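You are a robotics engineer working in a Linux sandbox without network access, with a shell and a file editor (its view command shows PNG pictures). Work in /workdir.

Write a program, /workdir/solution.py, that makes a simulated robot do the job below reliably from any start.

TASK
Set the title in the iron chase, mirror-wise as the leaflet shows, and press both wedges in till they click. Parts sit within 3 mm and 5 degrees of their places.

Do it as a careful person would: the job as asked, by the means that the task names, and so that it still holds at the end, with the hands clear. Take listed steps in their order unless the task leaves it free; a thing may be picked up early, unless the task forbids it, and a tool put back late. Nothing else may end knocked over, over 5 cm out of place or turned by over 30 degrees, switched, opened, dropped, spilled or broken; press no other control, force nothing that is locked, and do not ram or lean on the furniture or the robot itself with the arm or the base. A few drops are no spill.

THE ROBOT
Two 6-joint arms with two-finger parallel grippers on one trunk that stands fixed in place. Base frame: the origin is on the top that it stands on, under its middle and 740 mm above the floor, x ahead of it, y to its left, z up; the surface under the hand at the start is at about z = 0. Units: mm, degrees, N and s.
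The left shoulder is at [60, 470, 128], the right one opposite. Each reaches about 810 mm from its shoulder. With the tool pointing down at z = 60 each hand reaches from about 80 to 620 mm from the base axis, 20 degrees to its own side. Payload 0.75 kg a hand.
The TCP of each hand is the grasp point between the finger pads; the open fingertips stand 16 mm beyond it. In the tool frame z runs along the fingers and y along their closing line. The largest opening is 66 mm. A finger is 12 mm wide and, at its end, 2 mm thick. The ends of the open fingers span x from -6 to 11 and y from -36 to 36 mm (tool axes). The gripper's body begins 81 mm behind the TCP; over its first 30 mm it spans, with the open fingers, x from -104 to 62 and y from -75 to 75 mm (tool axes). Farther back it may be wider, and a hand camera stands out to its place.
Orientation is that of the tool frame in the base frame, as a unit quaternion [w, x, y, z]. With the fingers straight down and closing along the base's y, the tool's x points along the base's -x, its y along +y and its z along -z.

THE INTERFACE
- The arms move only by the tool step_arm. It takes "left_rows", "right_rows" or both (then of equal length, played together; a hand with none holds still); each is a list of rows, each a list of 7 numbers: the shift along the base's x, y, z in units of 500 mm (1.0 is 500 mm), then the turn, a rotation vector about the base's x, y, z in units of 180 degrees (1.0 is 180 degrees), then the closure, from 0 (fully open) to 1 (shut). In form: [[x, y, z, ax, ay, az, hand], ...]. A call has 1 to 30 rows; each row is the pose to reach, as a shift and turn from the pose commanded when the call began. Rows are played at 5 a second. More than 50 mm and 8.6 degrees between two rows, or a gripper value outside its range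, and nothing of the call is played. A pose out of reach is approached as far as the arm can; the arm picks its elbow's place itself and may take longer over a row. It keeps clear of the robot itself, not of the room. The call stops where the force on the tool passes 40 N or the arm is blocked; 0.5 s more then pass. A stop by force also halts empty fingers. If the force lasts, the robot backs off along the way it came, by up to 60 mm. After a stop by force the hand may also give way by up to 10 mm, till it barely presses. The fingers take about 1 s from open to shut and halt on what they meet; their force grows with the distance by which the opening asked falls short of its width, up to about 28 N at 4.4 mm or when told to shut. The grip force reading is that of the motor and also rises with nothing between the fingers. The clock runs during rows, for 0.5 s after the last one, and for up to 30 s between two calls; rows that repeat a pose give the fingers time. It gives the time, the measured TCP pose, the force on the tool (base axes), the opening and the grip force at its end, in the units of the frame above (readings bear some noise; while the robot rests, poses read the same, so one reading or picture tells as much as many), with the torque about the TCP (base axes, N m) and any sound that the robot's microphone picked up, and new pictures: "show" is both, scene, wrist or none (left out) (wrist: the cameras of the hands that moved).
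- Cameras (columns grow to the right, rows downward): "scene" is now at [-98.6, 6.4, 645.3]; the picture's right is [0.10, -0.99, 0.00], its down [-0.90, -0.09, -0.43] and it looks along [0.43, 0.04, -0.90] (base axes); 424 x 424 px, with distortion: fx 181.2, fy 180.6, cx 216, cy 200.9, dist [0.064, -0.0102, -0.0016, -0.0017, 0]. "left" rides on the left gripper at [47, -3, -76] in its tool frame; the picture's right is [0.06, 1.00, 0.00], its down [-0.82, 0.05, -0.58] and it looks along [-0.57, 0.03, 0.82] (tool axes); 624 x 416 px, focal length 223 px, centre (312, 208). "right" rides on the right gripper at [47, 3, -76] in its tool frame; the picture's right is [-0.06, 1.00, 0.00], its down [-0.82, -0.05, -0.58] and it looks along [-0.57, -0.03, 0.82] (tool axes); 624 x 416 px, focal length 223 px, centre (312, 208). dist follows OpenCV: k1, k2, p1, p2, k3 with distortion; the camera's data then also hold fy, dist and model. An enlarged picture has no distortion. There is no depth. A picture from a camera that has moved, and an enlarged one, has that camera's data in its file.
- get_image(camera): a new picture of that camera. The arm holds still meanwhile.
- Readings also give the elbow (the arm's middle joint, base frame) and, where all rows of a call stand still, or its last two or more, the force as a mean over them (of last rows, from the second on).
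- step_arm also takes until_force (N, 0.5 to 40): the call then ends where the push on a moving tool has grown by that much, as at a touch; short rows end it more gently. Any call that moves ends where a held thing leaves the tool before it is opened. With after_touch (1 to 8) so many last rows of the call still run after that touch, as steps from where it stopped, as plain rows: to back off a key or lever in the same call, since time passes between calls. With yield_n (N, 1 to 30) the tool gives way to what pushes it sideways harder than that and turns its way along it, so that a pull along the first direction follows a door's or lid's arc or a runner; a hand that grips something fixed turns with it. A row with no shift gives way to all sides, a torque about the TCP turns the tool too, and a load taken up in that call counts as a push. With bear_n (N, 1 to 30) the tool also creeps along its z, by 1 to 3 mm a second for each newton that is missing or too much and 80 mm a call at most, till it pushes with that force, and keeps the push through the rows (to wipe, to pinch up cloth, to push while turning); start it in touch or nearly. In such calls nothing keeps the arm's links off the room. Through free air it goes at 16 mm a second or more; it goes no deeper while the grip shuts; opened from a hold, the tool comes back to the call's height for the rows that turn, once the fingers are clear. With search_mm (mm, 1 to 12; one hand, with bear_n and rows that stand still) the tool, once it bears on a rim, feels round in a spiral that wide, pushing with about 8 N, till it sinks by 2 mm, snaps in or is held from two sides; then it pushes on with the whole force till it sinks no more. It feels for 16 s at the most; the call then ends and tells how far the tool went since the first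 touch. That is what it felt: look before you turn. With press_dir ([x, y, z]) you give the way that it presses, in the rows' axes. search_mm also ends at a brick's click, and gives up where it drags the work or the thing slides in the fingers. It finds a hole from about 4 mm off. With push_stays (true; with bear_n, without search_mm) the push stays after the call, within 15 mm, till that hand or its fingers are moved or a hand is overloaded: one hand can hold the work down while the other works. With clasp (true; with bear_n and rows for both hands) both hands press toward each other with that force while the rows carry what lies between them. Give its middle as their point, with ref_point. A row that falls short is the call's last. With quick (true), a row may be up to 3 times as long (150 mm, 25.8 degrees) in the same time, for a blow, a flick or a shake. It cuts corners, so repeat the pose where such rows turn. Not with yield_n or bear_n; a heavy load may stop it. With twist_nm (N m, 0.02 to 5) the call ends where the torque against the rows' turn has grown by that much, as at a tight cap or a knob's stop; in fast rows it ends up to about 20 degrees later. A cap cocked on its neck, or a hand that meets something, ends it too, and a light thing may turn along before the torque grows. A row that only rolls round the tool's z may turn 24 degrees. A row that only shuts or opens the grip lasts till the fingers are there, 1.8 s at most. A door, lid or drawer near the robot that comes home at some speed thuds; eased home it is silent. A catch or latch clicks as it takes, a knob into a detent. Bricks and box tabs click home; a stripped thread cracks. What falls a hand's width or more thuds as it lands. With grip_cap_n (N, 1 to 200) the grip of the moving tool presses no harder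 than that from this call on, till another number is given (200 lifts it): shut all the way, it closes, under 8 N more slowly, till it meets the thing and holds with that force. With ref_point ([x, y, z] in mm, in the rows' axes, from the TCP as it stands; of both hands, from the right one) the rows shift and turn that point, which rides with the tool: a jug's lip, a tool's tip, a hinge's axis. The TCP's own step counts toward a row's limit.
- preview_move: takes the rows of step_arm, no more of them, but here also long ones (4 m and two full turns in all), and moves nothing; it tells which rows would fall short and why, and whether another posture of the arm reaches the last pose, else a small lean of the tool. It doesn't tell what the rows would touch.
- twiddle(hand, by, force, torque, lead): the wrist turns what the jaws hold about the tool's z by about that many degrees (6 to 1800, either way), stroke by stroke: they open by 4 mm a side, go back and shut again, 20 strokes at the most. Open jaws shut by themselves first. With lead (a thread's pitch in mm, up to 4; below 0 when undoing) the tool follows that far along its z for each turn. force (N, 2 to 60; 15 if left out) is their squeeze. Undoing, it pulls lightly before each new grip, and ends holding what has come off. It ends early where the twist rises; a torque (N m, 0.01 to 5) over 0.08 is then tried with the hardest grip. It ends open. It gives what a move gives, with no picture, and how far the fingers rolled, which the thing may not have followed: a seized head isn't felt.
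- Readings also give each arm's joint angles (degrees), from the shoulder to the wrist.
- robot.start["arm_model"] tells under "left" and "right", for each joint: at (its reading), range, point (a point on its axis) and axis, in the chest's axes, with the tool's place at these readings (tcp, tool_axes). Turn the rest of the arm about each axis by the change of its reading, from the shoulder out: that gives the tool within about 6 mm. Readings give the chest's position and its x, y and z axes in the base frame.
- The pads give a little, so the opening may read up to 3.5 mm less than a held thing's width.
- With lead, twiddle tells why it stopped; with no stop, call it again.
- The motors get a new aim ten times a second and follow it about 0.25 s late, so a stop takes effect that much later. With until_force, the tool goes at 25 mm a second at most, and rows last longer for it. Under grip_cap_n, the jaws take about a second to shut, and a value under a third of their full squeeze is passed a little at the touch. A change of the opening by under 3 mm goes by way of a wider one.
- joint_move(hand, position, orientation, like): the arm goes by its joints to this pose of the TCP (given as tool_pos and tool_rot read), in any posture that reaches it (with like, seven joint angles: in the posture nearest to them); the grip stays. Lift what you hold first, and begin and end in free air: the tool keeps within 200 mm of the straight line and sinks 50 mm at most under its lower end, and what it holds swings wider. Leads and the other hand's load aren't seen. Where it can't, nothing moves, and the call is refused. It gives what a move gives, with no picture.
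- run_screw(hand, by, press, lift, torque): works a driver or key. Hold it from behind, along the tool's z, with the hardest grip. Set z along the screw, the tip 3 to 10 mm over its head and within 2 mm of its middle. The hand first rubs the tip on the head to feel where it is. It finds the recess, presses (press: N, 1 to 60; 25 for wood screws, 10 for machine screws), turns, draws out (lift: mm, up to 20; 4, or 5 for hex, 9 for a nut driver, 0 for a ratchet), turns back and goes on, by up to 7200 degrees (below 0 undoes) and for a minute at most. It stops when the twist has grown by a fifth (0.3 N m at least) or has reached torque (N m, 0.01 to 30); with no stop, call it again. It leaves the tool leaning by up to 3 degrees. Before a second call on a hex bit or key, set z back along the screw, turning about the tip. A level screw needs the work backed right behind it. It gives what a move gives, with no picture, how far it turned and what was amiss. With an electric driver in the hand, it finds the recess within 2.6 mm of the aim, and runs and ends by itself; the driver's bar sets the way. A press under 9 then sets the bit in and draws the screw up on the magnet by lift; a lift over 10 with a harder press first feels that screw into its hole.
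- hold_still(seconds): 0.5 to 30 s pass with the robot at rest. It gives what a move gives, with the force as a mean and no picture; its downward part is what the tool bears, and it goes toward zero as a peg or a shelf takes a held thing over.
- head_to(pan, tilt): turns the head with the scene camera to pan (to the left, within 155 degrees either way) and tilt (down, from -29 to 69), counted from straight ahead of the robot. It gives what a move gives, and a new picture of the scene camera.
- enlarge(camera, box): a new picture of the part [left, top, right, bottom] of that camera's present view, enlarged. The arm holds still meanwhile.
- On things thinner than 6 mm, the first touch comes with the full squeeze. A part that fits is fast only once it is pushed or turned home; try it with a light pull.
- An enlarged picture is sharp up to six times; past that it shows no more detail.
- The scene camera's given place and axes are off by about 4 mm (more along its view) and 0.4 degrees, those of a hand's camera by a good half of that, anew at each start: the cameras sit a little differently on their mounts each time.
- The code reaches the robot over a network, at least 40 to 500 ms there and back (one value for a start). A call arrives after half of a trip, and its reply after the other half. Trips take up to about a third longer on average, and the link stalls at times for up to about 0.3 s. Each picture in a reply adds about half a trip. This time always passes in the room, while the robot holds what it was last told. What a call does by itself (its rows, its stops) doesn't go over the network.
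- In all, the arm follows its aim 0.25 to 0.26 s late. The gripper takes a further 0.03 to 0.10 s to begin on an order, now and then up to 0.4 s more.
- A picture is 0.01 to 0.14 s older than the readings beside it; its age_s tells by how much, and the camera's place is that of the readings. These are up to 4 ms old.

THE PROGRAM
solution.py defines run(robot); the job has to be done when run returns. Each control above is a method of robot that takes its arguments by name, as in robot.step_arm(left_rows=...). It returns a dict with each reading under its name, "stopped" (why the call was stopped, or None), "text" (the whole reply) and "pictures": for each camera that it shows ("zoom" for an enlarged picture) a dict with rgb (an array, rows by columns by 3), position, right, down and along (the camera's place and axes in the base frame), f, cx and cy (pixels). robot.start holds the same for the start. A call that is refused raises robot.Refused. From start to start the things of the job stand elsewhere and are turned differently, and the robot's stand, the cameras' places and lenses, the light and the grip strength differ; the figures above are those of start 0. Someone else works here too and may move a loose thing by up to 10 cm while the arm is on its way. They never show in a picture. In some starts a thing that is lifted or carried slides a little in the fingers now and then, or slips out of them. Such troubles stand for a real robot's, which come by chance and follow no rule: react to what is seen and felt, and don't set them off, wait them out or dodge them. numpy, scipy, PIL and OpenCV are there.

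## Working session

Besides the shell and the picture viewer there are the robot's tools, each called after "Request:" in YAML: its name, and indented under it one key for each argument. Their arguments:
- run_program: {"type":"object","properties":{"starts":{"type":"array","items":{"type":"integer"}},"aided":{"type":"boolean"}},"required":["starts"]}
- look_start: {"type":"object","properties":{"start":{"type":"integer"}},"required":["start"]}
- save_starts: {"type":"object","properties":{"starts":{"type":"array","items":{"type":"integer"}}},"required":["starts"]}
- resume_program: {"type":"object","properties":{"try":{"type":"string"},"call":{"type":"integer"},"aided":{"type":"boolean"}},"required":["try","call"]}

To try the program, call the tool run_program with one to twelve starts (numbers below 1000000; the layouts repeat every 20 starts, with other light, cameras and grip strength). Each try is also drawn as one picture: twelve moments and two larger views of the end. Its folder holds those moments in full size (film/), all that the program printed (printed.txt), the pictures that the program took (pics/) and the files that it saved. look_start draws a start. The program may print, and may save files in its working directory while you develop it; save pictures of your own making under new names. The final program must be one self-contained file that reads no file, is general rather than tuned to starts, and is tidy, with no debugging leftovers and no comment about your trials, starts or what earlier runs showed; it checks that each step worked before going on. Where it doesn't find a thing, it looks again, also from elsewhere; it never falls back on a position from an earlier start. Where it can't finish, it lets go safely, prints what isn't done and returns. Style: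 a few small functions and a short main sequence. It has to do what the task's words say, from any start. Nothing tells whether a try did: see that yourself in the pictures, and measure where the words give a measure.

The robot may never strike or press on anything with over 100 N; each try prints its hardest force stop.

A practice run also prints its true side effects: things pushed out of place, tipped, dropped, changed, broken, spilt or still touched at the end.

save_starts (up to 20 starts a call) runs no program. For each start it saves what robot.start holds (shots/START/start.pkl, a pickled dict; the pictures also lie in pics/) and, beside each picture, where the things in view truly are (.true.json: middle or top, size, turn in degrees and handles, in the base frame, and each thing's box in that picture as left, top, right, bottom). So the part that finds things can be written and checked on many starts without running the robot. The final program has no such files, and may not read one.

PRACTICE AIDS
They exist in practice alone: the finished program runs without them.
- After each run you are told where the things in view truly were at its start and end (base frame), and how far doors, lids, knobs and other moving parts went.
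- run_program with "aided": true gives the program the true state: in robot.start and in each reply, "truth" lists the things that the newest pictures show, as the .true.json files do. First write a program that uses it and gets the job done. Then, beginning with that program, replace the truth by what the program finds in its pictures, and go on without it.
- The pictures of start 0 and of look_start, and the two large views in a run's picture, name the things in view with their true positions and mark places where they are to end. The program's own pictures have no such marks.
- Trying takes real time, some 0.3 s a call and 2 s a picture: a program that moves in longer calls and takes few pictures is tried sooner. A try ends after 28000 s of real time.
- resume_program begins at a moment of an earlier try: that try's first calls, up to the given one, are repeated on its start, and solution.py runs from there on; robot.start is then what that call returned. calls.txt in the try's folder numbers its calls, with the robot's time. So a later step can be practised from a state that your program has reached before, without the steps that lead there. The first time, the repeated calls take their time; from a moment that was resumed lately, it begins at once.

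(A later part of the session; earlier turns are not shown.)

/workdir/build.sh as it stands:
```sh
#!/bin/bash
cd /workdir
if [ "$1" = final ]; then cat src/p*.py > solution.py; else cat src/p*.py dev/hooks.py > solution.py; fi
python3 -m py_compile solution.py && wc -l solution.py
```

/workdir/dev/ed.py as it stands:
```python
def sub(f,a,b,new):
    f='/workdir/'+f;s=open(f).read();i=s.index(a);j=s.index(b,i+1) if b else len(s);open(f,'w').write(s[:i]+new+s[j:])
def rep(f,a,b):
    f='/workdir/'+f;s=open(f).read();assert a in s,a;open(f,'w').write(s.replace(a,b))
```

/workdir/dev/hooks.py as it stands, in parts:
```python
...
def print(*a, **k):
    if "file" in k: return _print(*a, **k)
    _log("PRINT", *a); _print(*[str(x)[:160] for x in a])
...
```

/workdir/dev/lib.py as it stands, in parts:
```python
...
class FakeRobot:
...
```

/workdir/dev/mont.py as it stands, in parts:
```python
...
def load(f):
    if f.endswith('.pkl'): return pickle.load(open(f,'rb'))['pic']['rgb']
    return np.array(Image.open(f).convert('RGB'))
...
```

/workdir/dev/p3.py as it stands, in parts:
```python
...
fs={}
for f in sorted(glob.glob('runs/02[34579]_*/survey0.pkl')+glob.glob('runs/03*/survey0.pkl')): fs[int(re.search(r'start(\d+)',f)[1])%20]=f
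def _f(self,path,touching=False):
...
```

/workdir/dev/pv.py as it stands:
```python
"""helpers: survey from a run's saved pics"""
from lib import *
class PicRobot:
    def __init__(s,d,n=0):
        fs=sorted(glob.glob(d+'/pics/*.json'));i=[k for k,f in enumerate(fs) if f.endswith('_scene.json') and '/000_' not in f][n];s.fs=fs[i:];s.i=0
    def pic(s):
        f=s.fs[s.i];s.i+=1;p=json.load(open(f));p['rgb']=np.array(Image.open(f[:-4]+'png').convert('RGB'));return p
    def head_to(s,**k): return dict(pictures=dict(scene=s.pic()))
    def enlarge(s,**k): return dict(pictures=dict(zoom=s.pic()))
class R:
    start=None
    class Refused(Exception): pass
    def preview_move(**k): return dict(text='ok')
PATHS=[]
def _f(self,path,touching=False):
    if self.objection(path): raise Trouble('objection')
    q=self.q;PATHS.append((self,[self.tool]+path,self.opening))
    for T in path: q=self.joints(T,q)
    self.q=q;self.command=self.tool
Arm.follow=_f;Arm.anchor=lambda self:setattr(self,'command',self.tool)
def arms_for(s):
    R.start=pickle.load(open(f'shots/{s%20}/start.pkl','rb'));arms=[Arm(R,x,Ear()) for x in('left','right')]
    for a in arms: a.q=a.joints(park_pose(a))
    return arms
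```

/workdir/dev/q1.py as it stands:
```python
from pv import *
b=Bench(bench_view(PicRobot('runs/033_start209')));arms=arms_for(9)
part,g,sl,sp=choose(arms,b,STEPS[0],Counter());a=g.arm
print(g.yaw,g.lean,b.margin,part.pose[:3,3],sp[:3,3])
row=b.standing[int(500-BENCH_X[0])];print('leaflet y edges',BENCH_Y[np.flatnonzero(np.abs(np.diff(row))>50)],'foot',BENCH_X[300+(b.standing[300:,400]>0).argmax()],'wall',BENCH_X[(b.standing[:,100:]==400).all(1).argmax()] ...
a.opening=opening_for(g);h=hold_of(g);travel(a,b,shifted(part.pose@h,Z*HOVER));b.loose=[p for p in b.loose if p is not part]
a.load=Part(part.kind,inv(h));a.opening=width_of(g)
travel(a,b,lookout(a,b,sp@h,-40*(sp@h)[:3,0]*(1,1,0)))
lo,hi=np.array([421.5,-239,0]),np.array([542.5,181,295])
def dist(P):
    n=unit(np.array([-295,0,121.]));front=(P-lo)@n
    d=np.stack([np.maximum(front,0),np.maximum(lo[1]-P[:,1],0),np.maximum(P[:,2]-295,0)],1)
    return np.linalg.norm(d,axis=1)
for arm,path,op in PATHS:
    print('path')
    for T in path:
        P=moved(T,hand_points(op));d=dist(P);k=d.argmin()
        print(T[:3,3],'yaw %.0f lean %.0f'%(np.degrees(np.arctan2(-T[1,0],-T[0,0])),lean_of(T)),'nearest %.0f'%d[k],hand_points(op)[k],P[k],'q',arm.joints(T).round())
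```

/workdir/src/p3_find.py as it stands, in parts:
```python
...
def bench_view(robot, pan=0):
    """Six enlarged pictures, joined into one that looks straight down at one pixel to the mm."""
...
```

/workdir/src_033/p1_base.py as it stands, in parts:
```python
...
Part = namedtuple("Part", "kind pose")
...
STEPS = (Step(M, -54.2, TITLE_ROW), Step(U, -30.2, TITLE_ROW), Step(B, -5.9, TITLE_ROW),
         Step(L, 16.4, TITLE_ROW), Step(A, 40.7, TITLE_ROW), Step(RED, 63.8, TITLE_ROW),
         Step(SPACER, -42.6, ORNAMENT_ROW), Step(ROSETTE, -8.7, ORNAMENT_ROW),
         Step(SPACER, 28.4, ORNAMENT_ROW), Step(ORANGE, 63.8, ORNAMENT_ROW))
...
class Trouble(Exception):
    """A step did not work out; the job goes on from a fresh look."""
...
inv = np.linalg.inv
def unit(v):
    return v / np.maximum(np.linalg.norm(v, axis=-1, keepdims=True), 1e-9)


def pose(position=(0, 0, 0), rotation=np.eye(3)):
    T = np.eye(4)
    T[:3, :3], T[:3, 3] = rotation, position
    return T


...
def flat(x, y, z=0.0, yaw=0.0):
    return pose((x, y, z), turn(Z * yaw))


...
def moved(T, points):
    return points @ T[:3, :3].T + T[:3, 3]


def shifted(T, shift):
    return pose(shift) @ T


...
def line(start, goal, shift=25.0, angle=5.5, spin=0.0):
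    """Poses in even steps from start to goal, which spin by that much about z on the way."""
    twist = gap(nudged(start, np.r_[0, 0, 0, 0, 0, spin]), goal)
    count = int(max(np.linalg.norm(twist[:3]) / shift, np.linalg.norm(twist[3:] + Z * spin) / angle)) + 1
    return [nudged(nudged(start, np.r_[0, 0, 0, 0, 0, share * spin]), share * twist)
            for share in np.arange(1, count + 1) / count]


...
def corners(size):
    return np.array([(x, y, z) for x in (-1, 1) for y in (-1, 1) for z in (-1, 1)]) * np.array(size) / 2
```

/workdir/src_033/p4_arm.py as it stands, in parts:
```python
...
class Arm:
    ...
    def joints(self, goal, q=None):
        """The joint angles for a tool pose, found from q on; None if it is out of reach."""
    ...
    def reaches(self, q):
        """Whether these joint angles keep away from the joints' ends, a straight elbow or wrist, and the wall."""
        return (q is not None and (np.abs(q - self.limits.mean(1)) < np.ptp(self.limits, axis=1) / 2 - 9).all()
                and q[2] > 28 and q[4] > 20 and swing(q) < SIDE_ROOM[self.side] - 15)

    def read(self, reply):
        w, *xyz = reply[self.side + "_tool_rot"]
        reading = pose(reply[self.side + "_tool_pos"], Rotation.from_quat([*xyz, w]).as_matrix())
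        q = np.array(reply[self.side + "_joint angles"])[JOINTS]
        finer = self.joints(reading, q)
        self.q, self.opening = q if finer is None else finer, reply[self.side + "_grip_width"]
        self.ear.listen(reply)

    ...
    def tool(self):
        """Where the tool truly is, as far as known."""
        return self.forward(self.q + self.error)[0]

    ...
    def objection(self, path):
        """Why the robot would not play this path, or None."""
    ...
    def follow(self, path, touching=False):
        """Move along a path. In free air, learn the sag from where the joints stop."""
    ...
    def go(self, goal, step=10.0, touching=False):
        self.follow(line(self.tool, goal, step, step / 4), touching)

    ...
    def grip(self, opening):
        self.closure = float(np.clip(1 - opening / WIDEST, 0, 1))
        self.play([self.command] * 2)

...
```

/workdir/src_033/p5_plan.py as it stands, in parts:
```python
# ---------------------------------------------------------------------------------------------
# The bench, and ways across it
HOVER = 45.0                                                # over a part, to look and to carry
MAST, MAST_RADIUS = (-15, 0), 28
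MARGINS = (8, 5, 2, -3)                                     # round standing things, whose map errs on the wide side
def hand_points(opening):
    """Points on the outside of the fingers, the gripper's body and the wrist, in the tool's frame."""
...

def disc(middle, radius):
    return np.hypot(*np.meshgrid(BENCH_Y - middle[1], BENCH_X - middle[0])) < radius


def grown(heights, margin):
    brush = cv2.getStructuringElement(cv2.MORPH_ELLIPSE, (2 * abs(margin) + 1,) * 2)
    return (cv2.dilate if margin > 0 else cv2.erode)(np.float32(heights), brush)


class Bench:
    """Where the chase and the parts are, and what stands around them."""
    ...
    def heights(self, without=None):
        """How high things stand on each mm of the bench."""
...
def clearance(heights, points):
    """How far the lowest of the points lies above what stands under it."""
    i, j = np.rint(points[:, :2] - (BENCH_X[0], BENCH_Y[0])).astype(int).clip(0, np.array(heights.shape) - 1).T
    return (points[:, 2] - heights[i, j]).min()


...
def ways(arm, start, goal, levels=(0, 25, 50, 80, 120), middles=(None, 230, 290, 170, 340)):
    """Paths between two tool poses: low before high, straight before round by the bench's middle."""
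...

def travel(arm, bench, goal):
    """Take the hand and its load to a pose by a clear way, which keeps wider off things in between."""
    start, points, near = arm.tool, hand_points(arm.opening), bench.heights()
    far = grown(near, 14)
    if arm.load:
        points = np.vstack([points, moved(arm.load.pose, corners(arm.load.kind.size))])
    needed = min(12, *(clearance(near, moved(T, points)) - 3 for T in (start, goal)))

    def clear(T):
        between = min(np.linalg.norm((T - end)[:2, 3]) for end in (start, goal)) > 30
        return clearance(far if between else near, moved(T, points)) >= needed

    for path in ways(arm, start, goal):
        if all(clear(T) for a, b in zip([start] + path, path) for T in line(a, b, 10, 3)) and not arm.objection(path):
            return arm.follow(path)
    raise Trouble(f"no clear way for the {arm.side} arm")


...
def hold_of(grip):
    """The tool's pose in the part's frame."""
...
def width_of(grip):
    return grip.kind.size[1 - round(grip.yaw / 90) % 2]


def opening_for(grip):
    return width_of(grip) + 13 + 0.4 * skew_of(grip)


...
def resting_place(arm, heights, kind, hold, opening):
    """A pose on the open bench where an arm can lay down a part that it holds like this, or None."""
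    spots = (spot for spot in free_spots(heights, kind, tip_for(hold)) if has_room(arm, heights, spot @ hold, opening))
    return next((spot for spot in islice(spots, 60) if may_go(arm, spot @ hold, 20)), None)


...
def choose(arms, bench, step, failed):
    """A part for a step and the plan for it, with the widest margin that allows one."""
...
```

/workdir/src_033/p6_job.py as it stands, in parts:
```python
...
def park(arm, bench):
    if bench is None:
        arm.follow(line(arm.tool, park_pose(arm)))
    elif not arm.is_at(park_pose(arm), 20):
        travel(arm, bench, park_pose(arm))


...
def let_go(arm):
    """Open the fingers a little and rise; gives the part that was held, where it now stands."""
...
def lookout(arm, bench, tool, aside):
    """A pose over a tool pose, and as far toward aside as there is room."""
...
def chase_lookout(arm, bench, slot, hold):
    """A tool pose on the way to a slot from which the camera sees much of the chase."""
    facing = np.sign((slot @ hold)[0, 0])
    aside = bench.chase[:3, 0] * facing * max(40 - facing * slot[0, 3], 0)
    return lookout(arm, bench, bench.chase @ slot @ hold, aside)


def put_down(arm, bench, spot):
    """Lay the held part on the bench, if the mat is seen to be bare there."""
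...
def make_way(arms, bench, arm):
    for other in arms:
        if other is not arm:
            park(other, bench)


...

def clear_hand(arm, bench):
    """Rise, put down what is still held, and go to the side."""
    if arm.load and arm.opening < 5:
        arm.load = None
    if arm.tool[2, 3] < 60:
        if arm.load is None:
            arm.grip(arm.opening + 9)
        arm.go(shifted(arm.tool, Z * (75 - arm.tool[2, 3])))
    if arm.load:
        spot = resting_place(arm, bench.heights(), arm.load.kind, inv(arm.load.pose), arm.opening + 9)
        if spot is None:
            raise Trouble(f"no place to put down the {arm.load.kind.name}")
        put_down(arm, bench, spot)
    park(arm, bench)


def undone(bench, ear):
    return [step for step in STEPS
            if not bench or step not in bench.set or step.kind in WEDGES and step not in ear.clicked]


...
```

View /workdir/pics/m.png

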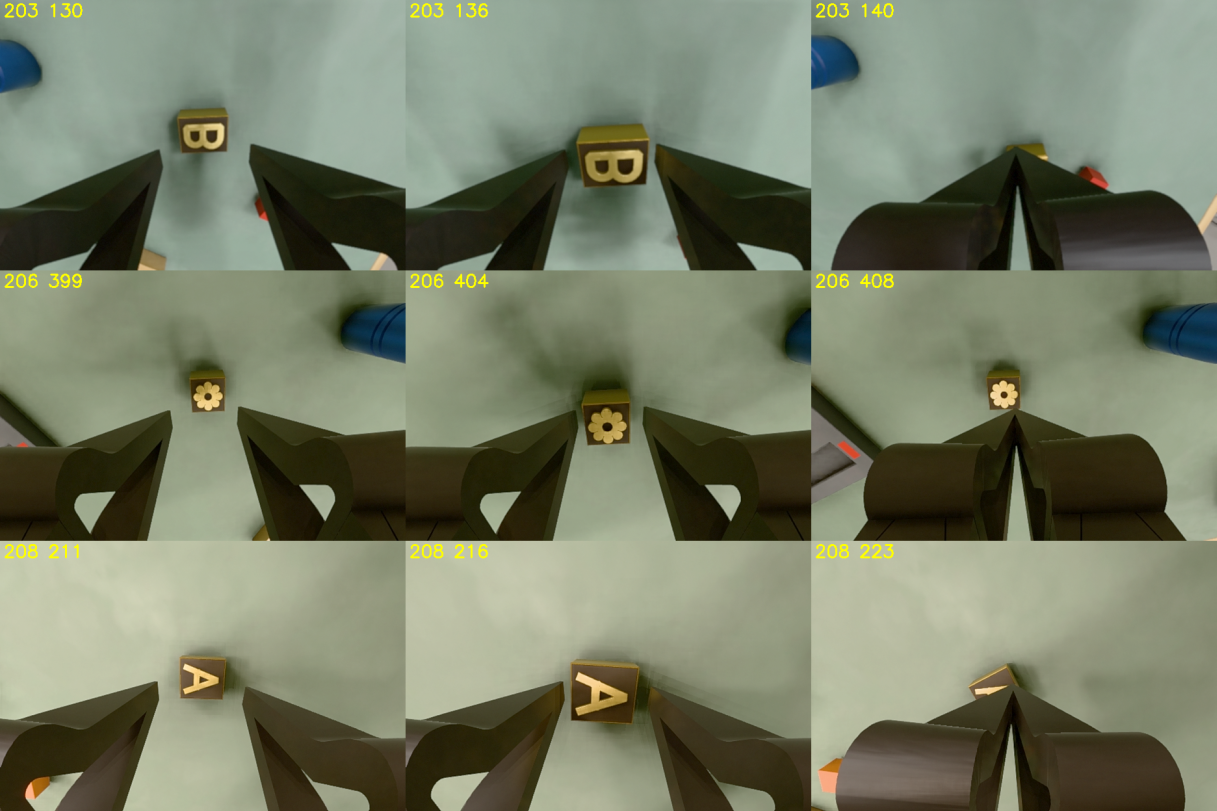

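```bash
cd /workdir && export OMP_NUM_THREADS=1 OPENBLAS_NUM_THREADS=1 && cat > /tmp/e4.py <<'EOF'
exec(open('dev/ed.py').read())
sub('src/p5_plan.py','def travel(','# -----------','''def way_out(arm, room, T):
    """Poses from T on that rise and edge away from what stands near, till the hand has room."""
    path = [T]
    while min(room(T)) < HEADROOM and len(path) < 15:
        T = max((shifted(T, (x, y, 8)) for x, y in product((0, -4, 4), repeat=2)), key=room)
        if not arm.reaches(arm.joints(T)):
            break
        path.append(T)
    return path


def travel(arm, bench, goal):
    """Take the hand and its load to a pose by a clear way, which keeps wide of things wherever it can."""
    points, near = hand_points(arm.opening), bench.heights()
    maps = [grown(near, margin) for margin in (0, 4, 8, 11, 14)]
    if arm.load:
        points = np.vstack([points, moved(arm.load.pose, corners(arm.load.kind.size))])

    def room(T):
        return [min(clearance(heights, moved(T, points)), HEADROOM) for heights in maps]

    def clear(T):
        between = all(np.linalg.norm((T - end)[:2, 3]) > 30 for end in tight)
        return clearance(maps[-1 if between else 0], moved(T, points)) >= needed

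    (*out, start), (*back, end) = way_out(arm, room, arm.tool), way_out(arm, room, goal)
    needed = min(room(start)[0], room(end)[0]) - 1
    tight = [T for T in (start, end) if room(T)[-1] < needed]
    for way in ways(arm, start, end):
        path = (out + [start])[1:] + way + back[::-1]
        if all(clear(T) for a, b in zip([start] + way, way) for T in line(a, b, 10, 3)) and not arm.objection(path):
            return arm.follow(path)
    raise Trouble(f"no clear way for the {arm.side} arm")


''')
rep('src/p5_plan.py','''MAST, MAST_RADIUS =''','''HEADROOM = 12.0                                             # over things that the hand passes
MAST, MAST_RADIUS =''')
EOF
python3 /tmp/e4.py; python3 dev/q1.py | cut -c1-110
```

```text
168 12 2 [ 456.65 -307.79   10.  ] [160. -60.  10.]
leaflet y edges [-356. -241.  188.] foot 430.0 wall 554.0
path
[ 270. -440.  240.] yaw -0 lean 0 nearest 251 [-104.   24.  -98.] [ 374. -416.  338.] q [  8. -28. 114.   0.  
[ 250. -440.  240.] yaw -0 lean 0 nearest 264 [-104.   24.  -98.] [ 354. -416.  338.] q [  9. -32. 117.   0.  
[ 230. -440.  240.] yaw -0 lean 0 nearest 277 [-104.   24.  -98.] [ 334. -416.  338.] q [ 10. -36. 119.   0.  
[ 230. -440.  240.] yaw -0 lean 0 nearest 277 [-104.   24.  -98.] [ 334. -416.  338.] q [ 10. -36. 119.   0.  
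[ 230.   -433.52  234.19] yaw 5 lean 1 nearest 266 [-104.   24.  -98.] [ 331.2  -399.02  331.98] q [ 13. -35. 
[ 230.   -427.05  228.38] yaw 11 lean 1 nearest 257 [-104.   24.  -98.] [ 327.55 -382.32  325.74] q [ 16. -35.
[ 230.   -420.57  222.57] yaw 16 lean 2 nearest 249 [-104.   24.  -98.] [ 323.07 -366.    319.29] q [ 18. -35.
[ 230.   -414.1   216.75] yaw 21 lean 3 nearest 242 [-104.   24.  -98.] [ 317.8  -350.11  312.64] q [ 21. -34.
[ 230.   -407.62  210.94] yaw 26 lean 3 nearest 238 [-104.   24.  -98.] [ 311.78 -334.75  305.8 ] q [ 24. -34.
[ 230.   -401.14  205.13] yaw 32 lean 4 nearest 233 [-104.    0.  -98.] [ 317.62 -340.37  300.26] q [ 26. -33.
[ 230.   -394.67  199.32] yaw 37 lean 4 nearest 226 [-104.  -24.  -98.] [ 326.47 -344.14  294.91] q [ 28. -32.
[ 230.   -388.19  193.51] yaw 42 lean 5 nearest 220 [-104.  -24.  -98.] [ 321.93 -327.89  287.9 ] q [ 31. -31.
[ 230.   -381.71  187.7 ] yaw 47 lean 6 nearest 216 [-104.  -24.  -98.] [ 316.6 -312.1  280.7] q [ 33. -30. 12
[ 230.   -375.24  181.88] yaw 52 lean 6 nearest 214 [-104.  -24.  -98.] [ 310.53 -296.84  273.34] q [ 35. -29.
[ 230.   -368.76  176.07] yaw 58 lean 7 nearest 214 [-104.  -24.  -98.] [ 303.77 -282.18  265.83] q [ 37. -28.
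[ 230.   -362.29  170.26] yaw 63 lean 8 nearest 216 [-104.  -24.  -98.] [ 296.38 -268.18  258.21] q [ 39. -27.
[ 230.   -355.81  164.45] yaw 68 lean 8 nearest 219 [-104.  -24.  -98.] [ 288.4  -254.9   250.49] q [ 41. -26.
[ 230.   -349.33  158.64] yaw 73 lean 9 nearest 217 [-24. -75. -72.] [ 306.86 -336.33  231.49] q [ 43. -24. 12
[ 230.   -342.86  152.83] yaw 79 lean 9 nearest 209 [-24. -75. -72.] [ 306.22 -321.95  224.51] q [ 44. -23. 12
[ 230.   -336.38  147.02] yaw 84 lean 10 nearest 202 [-24. -75. -72.] [ 304.91 -307.67  217.36] q [ 46. -21. 1
[ 230.  -329.9  141.2] yaw 89 lean 11 nearest 197 [-24. -75. -72.] [ 302.96 -293.55  210.05] q [ 47. -20. 128.
[ 230.   -323.43  135.39] yaw 95 lean 11 nearest 193 [-24. -75. -72.] [ 300.38 -279.67  202.6 ] q [ 49. -18. 1
[ 230.   -316.95  129.58] yaw 100 lean 12 nearest 191 [-24. -75. -72.] [ 297.18 -266.07  195.02] q [ 50. -16. 
[ 230.   -316.95  129.58] yaw 100 lean 12 nearest 191 [-24. -75. -72.] [ 297.18 -266.07  195.02] q [ 50. -16. 
[ 252.54 -316.95  129.58] yaw 100 lean 12 nearest 170 [-24. -75. -72.] [ 319.73 -266.07  195.02] q [ 46. -13. 
[ 275.09 -316.95  129.58] yaw 100 lean 12 nearest 150 [-24. -75. -72.] [ 342.27 -266.07  195.02] q [ 43. -10. 
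[ 297.63 -316.95  129.58] yaw 100 lean 12 nearest 129 [-24. -75. -72.] [ 364.82 -266.07  195.02] q [ 40.  -7. 
[ 320.18 -316.95  129.58] yaw 100 lean 12 nearest 109 [-24. -75. -72.] [ 387.36 -266.07  195.02] q [ 38.  -4. 
[ 342.72 -316.95  129.58] yaw 100 lean 12 nearest 89 [-24. -75. -72.] [ 409.91 -266.07  195.02] q [ 35.  -1. 1
[ 365.27 -316.95  129.58] yaw 100 lean 12 nearest 69 [-24. -75. -72.] [ 432.45 -266.07  195.02] q [ 33.   3. 1
[ 387.81 -316.95  129.58] yaw 100 lean 12 nearest 51 [-24. -75. -72.] [ 455.   -266.07  195.02] q [ 31.   6. 1
[ 410.36 -316.95  129.58] yaw 100 lean 12 nearest 35 [-24. -75. -72.] [ 477.54 -266.07  195.02] q [ 30.   9.  
[ 432.9  -316.95  129.58] yaw 100 lean 12 nearest 25 [ -24.  -75. -100.] [ 499.08 -260.33  222.41] q [ 28.  13
[ 455.45 -316.95  129.58] yaw 100 lean 12 nearest 21 [ -24.  -75. -100.] [ 521.62 -260.33  222.41] q [ 27.  17
[ 455.45 -316.95  129.58] yaw 100 lean 12 nearest 21 [ -24.  -75. -100.] [ 521.62 -260.33  222.41] q [ 27.  17
[ 455.45 -316.95  104.58] yaw 100 lean 12 nearest 21 [ -24.  -75. -100.] [ 521.62 -260.33  197.41] q [ 27.  18
[ 455.45 -316.95  104.58] yaw 100 lean 12 nearest 21 [ -24.  -75. -100.] [ 521.62 -260.33  197.41] q [ 27.  18
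[ 451.45 -312.95   96.58] yaw 100 lean 12 nearest 17 [ -24.  -75. -100.] [ 517.62 -256.33  189.41] q [ 27.  18
[ 455.45 -308.95   88.58] yaw 100 lean 12 nearest 13 [ -24.  -75. -100.] [ 521.62 -252.33  181.41] q [ 28.  20
[ 451.45 -304.95   80.58] yaw 100 lean 12 nearest 9 [ -24.  -75. -100.] [ 517.62 -248.33  173.41] q [ 28.  20.
[ 455.45 -300.95   72.58] yaw 100 lean 12 nearest 5 [ -24.  -75. -100.] [ 521.62 -244.33  165.41] q [ 28.  21.
path
[ 455.45 -300.95   72.58] yaw 100 lean 12 nearest 5 [ -24.  -75. -100.] [ 521.62 -244.33  165.41] q [ 28.  21.
[ 451.45 -304.95   80.58] yaw 100 lean 12 nearest 9 [ -24.  -75. -100.] [ 517.62 -248.33  173.41] q [ 28.  20.
[ 447.45 -308.95   88.58] yaw 100 lean 12 nearest 13 [ -24.  -75. -100.] [ 513.62 -252.33  181.41] q [ 28.  18
[ 443.45 -312.95   96.58] yaw 100 lean 12 nearest 17 [ -24.  -75. -100.] [ 509.62 -256.33  189.41] q [ 28.  17
[ 447.45 -316.95  104.58] yaw 100 lean 12 nearest 21 [ -24.  -75. -100.] [ 513.62 -260.33  197.41] q [ 27.  17
[ 447.45 -316.95  129.58] yaw 100 lean 12 nearest 21 [ -24.  -75. -100.] [ 513.62 -260.33  222.41] q [ 27.  15
[ 447.45 -316.95  154.58] yaw 100 lean 12 nearest 23 [ -24.  -75. -100.] [ 513.62 -260.33  247.41] q [ 27.  14
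[ 447.45 -316.95  154.58] yaw 100 lean 12 nearest 23 [ -24.  -75. -100.] [ 513.62 -260.33  247.41] q [ 27.  14
[ 429.1  -300.6   154.58] yaw 104 lean 12 nearest 19 [-24. -75. -72.] [ 492.33 -244.87  220.02] q [ 30.  12.  
[ 410.75 -284.25  154.58] yaw 108 lean 12 nearest 35 [  0. -75. -72.] [ 477.13 -246.25  225.01] q [ 34.  10.  
[ 392.41 -267.89  154.58] yaw 113 lean 12 nearest 48 [ 24. -75. -72.] [ 464.86 -246.73  230.  ] q [ 37.   9.  
[ 374.06 -251.54  154.58] yaw 117 lean 12 nearest 66 [ 24. -75. -72.] [ 444.75 -225.07  230.  ] q [ 41.   7.  
[ 355.71 -235.19  154.58] yaw 121 lean 12 nearest 85 [ 24. -75. -72.] [ 424.24 -203.55  230.  ] q [ 45.   6.  
[ 337.37 -218.83  154.58] yaw 125 lean 12 nearest 104 [ 24. -75. -72.] [ 403.36 -182.21  230.  ] q [ 48.   6. 
[ 319.02 -202.48  154.58] yaw 130 lean 12 nearest 124 [ 24. -75. -72.] [ 382.12 -161.06  230.  ] q [ 52.   5. 
[ 300.67 -186.13  154.58] yaw 134 lean 12 nearest 144 [ 24. -75. -72.] [ 360.53 -140.15  230.  ] q [ 56.   5. 
[ 282.33 -169.77  154.58] yaw 138 lean 12 nearest 163 [  9.5 -17.   16. ] [ 303.06 -165.49  140.91] q [ 60.   
[ 263.98 -153.42  154.58] yaw 142 lean 12 nearest 180 [  9.5 -17.   16. ] [ 284.34 -147.62  140.91] q [ 63.   
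[ 245.63 -137.07  154.58] yaw 147 lean 12 nearest 198 [  9.5 -17.   16. ] [ 265.51 -129.77  140.91] q [ 67.   
[ 227.29 -120.71  154.58] yaw 151 lean 12 nearest 215 [  9.5 -17.   16. ] [ 246.56 -111.96  140.91] q [ 71.   
[ 208.94 -104.36  154.58] yaw 155 lean 12 nearest 233 [  9.5 -17.   16. ] [227.52 -94.21 140.91] q [ 74.   9. 
[190.59 -88.01 154.58] yaw 159 lean 12 nearest 251 [  9.5 -17.   16. ] [208.36 -76.5  140.91] q [ 77.  11.  91
[172.24 -71.66 154.58] yaw 164 lean 12 nearest 268 [  9.5 -17.   16. ] [189.12 -58.87 140.91] q [ 80.  12.  89
[153.9  -55.3  154.58] yaw 168 lean 12 nearest 286 [  9.5 -17.   16. ] [169.78 -41.3  140.91] q [ 83.  14.  86
[153.9  -55.3  154.58] yaw 168 lean 12 nearest 286 [  9.5 -17.   16. ] [169.78 -41.3  140.91] q [ 83.  14.  86
[153.9  -55.3  129.58] yaw 168 lean 12 nearest 277 [  9.5 -17.   16. ] [169.78 -41.3  115.91] q [ 83.  15.  90
[153.9  -55.3  104.58] yaw 168 lean 12 nearest 267 [  9.5 -17.   16. ] [169.78 -41.3   90.91] q [ 83.  17.  92
[153.9  -55.3  104.58] yaw 168 lean 12 nearest 267 [  9.5 -17.   16. ] [169.78 -41.3   90.91] q [ 83.  17.  92
[149.9  -55.3   96.58] yaw 168 lean 12 nearest 268 [  9.5 -17.   16. ] [165.78 -41.3   82.91] q [ 83.  17.  93
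[145.9  -55.3   88.58] yaw 168 lean 12 nearest 269 [  9.5 -17.   16. ] [161.78 -41.3   74.91] q [ 84.  18.  94
[141.9  -55.3   80.58] yaw 168 lean 12 nearest 269 [  9.5 -17.   16. ] [157.78 -41.3   66.91] q [ 84.  18.  95
[137.9  -55.3   72.58] yaw 168 lean 12 nearest 270 [  9.5 -17.   16. ] [153.78 -41.3   58.91] q [ 85.  19.  96
```

```bash
cd /workdir && export OMP_NUM_THREADS=1 OPENBLAS_NUM_THREADS=1 && cat > /tmp/e5.py <<'EOF'
exec(open('dev/ed.py').read())
rep('src/p5_plan.py','''    points, near = hand_points(arm.opening), bench.heights()
    maps = [grown(near, margin) for margin in (0, 4, 8, 11, 14)]
    if arm.load:
        points = np.vstack([points, moved(arm.load.pose, corners(arm.load.kind.size))])
''','''    points, near = carried_points(arm), bench.heights()
    maps = [grown(near, margin) for margin in (0, 4, 8, 11, 14)]
''')
rep('src/p5_plan.py','''def disc(middle''','''def carried_points(arm):
    """Points on a hand and its load, in the tool's frame."""
    load = [moved(arm.load.pose, corners(arm.load.kind.size))] if arm.load else []
    return np.vstack([hand_points(arm.opening), *load])


def disc(middle''')
sub('src/p6_job.py','def clear_hand(','def undone(','''def holds(arm):
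    """Whether a part is still between the fingers."""
    if arm.load:
        arm.read(arm.robot.hold_still(seconds=1))
    if arm.opening < 5:
        arm.load = None
    return arm.load is not None


def unload(arm, bench):
    """Lay the held part on the open bench or, failing that, on what lies right under it."""
    for _ in range(3):
        spot = resting_place(arm, bench.heights(), arm.load.kind, inv(arm.load.pose), arm.opening + 9)
        if spot is not None:
            with suppress(Trouble):
                put_down(arm, bench, spot)
        if not holds(arm):
            return
    depth = clearance(bench.heights(), moved(arm.tool, carried_points(arm)))
    arm.go(shifted(arm.tool, -Z * (max(depth, 0) + 3)), touching=True)
    let_go(arm)


def clear_hand(arm, bench):
    """Rise, put down what is still held, and go to the side."""
    if not holds(arm) and arm.tool[2, 3] < 60:
        arm.grip(arm.opening + 9)
    if arm.tool[2, 3] < 60:
        arm.go(shifted(arm.tool, Z * (75 - arm.tool[2, 3])))
    if arm.load:
        unload(arm, bench)
    park(arm, bench)


''')
EOF
python3 /tmp/e5.py; ./build.sh; time python3 dev/p3.py
```

```text
1570 solution.py
0 M:r0 U:l0 B:r282L6*l0 L:l0 A:l180 wed:l0 spa:l180 ros:l0 spa:r0 wed:l180L-24 26s
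1 M:r0 U:l180L12 B:r270L12*l0 L:l0 A:l0 wed:r180 spa:r0 ros:r0 spa:l180 wed:l180L12 25s
2 M:r180 U:l180 B:l0L-12 L:l0 A:l180L-12 wed:r0 spa:l180L12 ros:r0 spa:r0 wed:l180 26s
3 M:r0 U:l180 B:r180 L:l0L12 A:l180 wed:r0L-12 spa:l0 ros:r0L12 spa:r0 wed:l0 28s
4 M:r0 U:l180 B:r0 L:l180 A:l180 wed:r0 spa:r0 ros:r0 spa:l0 wed:l0 26s
5 M:r0*l0 U:l0 B:r180 L:l0 A:l0L-12 wed:r0 spa:l180 ros:r0 spa:r0 wed:r0 28s
6 M:l0 U:l180 B:r90*l0 L:r0 A:l180 wed:r180 spa:l180 ros:r0 spa:r0 wed:r0 30s
7 M:r0*l0 U:l180 B:l0 L:l0 A:l0 wed:l0L-12 spa:l180 ros:l90 spa:l180 wed:l180 28s
8 M:l180 U:l180 B:l180 L:l180L12 A:l0*l180 wed:l180 spa:l0 ros:r0L-12 spa:l180 wed:l0 27s
9 M:r168L12M2*l180 U:l0 B:r0 L:l180 A:l180 wed:r0 spa:l270L12*l180 ros:r0 spa:l180 wed:l270L30*l180 44s
10 M:l0 U:l0 B:l0 L:l180L12 A:r0 wed:r0 spa:r180L12 ros:r0 spa:l180L24 wed:l180 25s
11 M:l180 U:l0 B:l0L12 L:l0 A:l180L12 wed:l180 spa:l0 ros:r0*l0 spa:l0 wed:l180 30s
12 M:l0 U:l0L24*l0 B:r180 L:l0 A:l90*r180 wed:r0 spa:l180 ros:r0 spa:l180 wed:l0 39s
13 M:r0 U:l90*r0 B:l0 L:r0 A:l180 wed:l180 spa:l180L-24 ros:r0 spa:r0 wed:l0L-12 32s
14 M: U: B: L: A: wed:r0 spa:l180 ros:r270L-12 spa:l0 wed:l180 13s
15 M:r0*l0 U:l0 B:l180L12 L:l0 A:l180 wed:l180L-12 spa:l0 ros:r270L-24 spa:l180 wed:l0 29s
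16 M:r0 U:l90L30*r0 B:l0L-12 L:l180 A:l180 wed:r0 spa:l180 ros:r0 spa:r0 wed:l180 31s
17 M:r180 U:r180 B:r180 L:l0L-24 A:l0L-12 wed:r0 spa:l0 ros:r0 spa:r0 wed:r0 22s
18 M:r180 U:l180 B:r0 L:l192L18*l0 A:l180L24 wed:l0 spa:r0 ros:r0 spa:l180 wed:l0 24s
19 M:l0 U:l270L24*l0 B:l0L24 L:l180 A:l0 wed:r0 spa:l0 ros:r0L-30*l0 spa:l0 wed:l180 27s
real	7m17.520s
user	12m56.729s
sys	0m20.984s
```

```bash
cd /workdir && export OMP_NUM_THREADS=1 OPENBLAS_NUM_THREADS=1 && sed -i "s#glob.glob('runs/03\*/survey0.pkl')#glob.glob('runs/030*/survey0.pkl')#" dev/p3.py && cat > dev/q4.py <<'EOF'
"""audit planned paths against true leaflets and handles"""
from pv import *
from multiprocessing import Pool
fs={}
for f in sorted(glob.glob('runs/02[34579]_*/survey0.pkl')+glob.glob('runs/030*/survey0.pkl')): fs[int(re.search(r'start(\d+)',f)[1])%20]=f
def things(s):
    T={}
    for f in glob.glob(f'shots/{s}/pics/*.true.json'):
        for t in json.load(open(f))['things']: T[t['name']]=t
    return T
def one(s):
    T=things(s);g=np.array(T['green handle']['centre'][:2])
    arms=arms_for(s);b=Bench(bench_view(FakeRobot(fs[s])))
    off=np.r_[b.chase[:2,3]-T['iron chase']['centre'][:2],0]
    L={'tool':flat(*(T['tool leaflet']['centre'][:2] if 'tool leaflet' in T else g+(107,-245)))}
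    if 'title leaflet' in T: L['title']=flat(*T['title leaflet']['centre'][:2],0,T['title leaflet']['yaw']+90)
    H=[g+d for d in ((0,0),(-70,0),(-140,0),(-40,-65),(-140,-65))]
    def dist(P):
        P=P-off;o={}
        for n,F in L.items():
            Q=moved(inv(F),P);front=(Q-(-60.5,0,0))@unit(np.array([-295,0,121.]))
            d=np.linalg.norm(np.stack([front.clip(0),(np.abs(Q[:,1])-210).clip(0),(Q[:,2]-295).clip(0)],1),axis=1);k=d.argmin()
            o[n+('-behind' if front[k]<0 else '')]=d[k]
        o['handle']=min(np.hypot((np.hypot(*(P[:,:2]-h).T)-12).clip(0),(P[:,2]-90).clip(0)).min() for h in H)
        return o
    out=[]
    for st in STEPS:
        PATHS.clear()
        try:
            while st not in b.set:
                part,gr,sl,sp=choose(arms,b,st,Counter());a=gr.arm;make_way(arms,b,a)
                a.opening=opening_for(gr);h=hold_of(gr);travel(a,b,shifted(part.pose@h,Z*HOVER));b.loose=[p for p in b.loose if p is not part]
                a.go(part.pose@h);a.load=Part(part.kind,inv(h));a.opening=width_of(gr);a.go(shifted(a.tool,Z*HOVER))
                if sp is None:
                    travel(a,b,chase_lookout(a,b,sl,h));a.go(b.chase@shifted(sl,(8,0,33))@h)
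                    a.go(b.chase@sl@h);a.go(shifted(a.tool,Z*35));b.set[st]=Part(st.kind,sl)
                else: travel(a,b,lookout(a,b,sp@h,-40*(sp@h)[:3,0]*(1,1,0)));a.go(shifted(sp,Z*30)@h);a.go(sp@h);a.go(shifted(sp,Z*35)@h);b.loose.append(Part(st.kind,sp))
                a.load=None
        except Trouble as e: out.append('FAIL %s'%e);break
        m={}
        for arm,path,op in PATHS:
            for p,q in zip(path,path[1:]):
                for t in line(p,q,8,3):
                    for k,d in dist(moved(t,hand_points(op))).items(): m[k]=min(m.get(k,999),d)
        if min(m.values())<16: out.append(st.kind.name.split()[-1]+':'+','.join('%s %.0f'%kv for kv in m.items() if kv[1]<16))
    return '%d off %s %s'%(s,off[:2].round(),'; '.join(out))
if __name__=='__main__':
    for r in Pool(2).imap(one,[int(a) for a in sys.argv[1:]] or sorted(fs)): print(r,flush=True)
EOF
timeout 570 python3 dev/q4.py
```

```text
0 off [-3.  4.] 
1 off [-3.  0.] M:handle 10; B:handle 12
2 off [-3.  5.] B:title 14; A:title 6
3 off [-9. -3.] rosette:title 9
4 off [ 2. -0.] rosette:handle 12
5 off [-2.  5.] 
6 off [ 2. -2.] B:handle 9multiprocessing.pool.RemoteTraceback: 
"""
Traceback (most recent call last):
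  File "/workdir/dev/q4.py", line 12, in one
    T=things(s);g=np.array(T['green handle']['centre'][:2])
                           ~^^^^^^^^^^^^^^^^
KeyError: 'green handle'
"""

The above exception was the direct cause of the following exception:

Traceback (most recent call last):
  File "/workdir/dev/q4.py", line 48, in <module>
    for r in Pool(2).imap(one,[int(a) for a in sys.argv[1:]] or sorted(fs)): print(r,flush=True)
             ~~~~~~~~~~~~^^^^^^^^^^^^^^^^^^^^^^^^^^^^^^^^^^^^^^^^^^^^^^^^^^
KeyError: 'green handle'
```

```bash
cd /workdir && export OMP_NUM_THREADS=1 OPENBLAS_NUM_THREADS=1 && sed -i "s/g=np.array(T\['green handle'\]\['centre'\]\[:2\])/g=np.array(T['green handle']['centre'][:2]) if 'green handle' in T else np.array(T['white handle']['centre'][:2])+(40,65)/" dev/q4.py && timeout 570 python3 dev/q4.py 7 8 9 10 11 12 13 14 15 16 17 18 19
```

```text
7 off [ 1. -1.] M:handle 16
8 off [-2. -1.] B:title 10
9 off [-1. -0.] M:tool 12,handle 13,tool-behind 12,title-behind 6; U:title 15
10 off [ 4. -1.] wedge:handle 12; spacer:handle 13
11 off [ 7. -1.] 
12 off [-5.  7.] 
13 off [-0.  4.] A:title 11
14 off [-5. -5.] 
15 off [-1.  3.] M:handle 11; wedge:title 14
16 off [-2. -0.] spacer:title 8; spacer:handle 10
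17 off [-2. -1.] 
18 off [0. 3.] 
19 off [-5.  2.] rosette:tool 10,title 15,handle 15
```

```bash
cd /workdir; ./build.sh; rm -rf src_034; cp -r src src_034
```

```text
1570 solution.py
```

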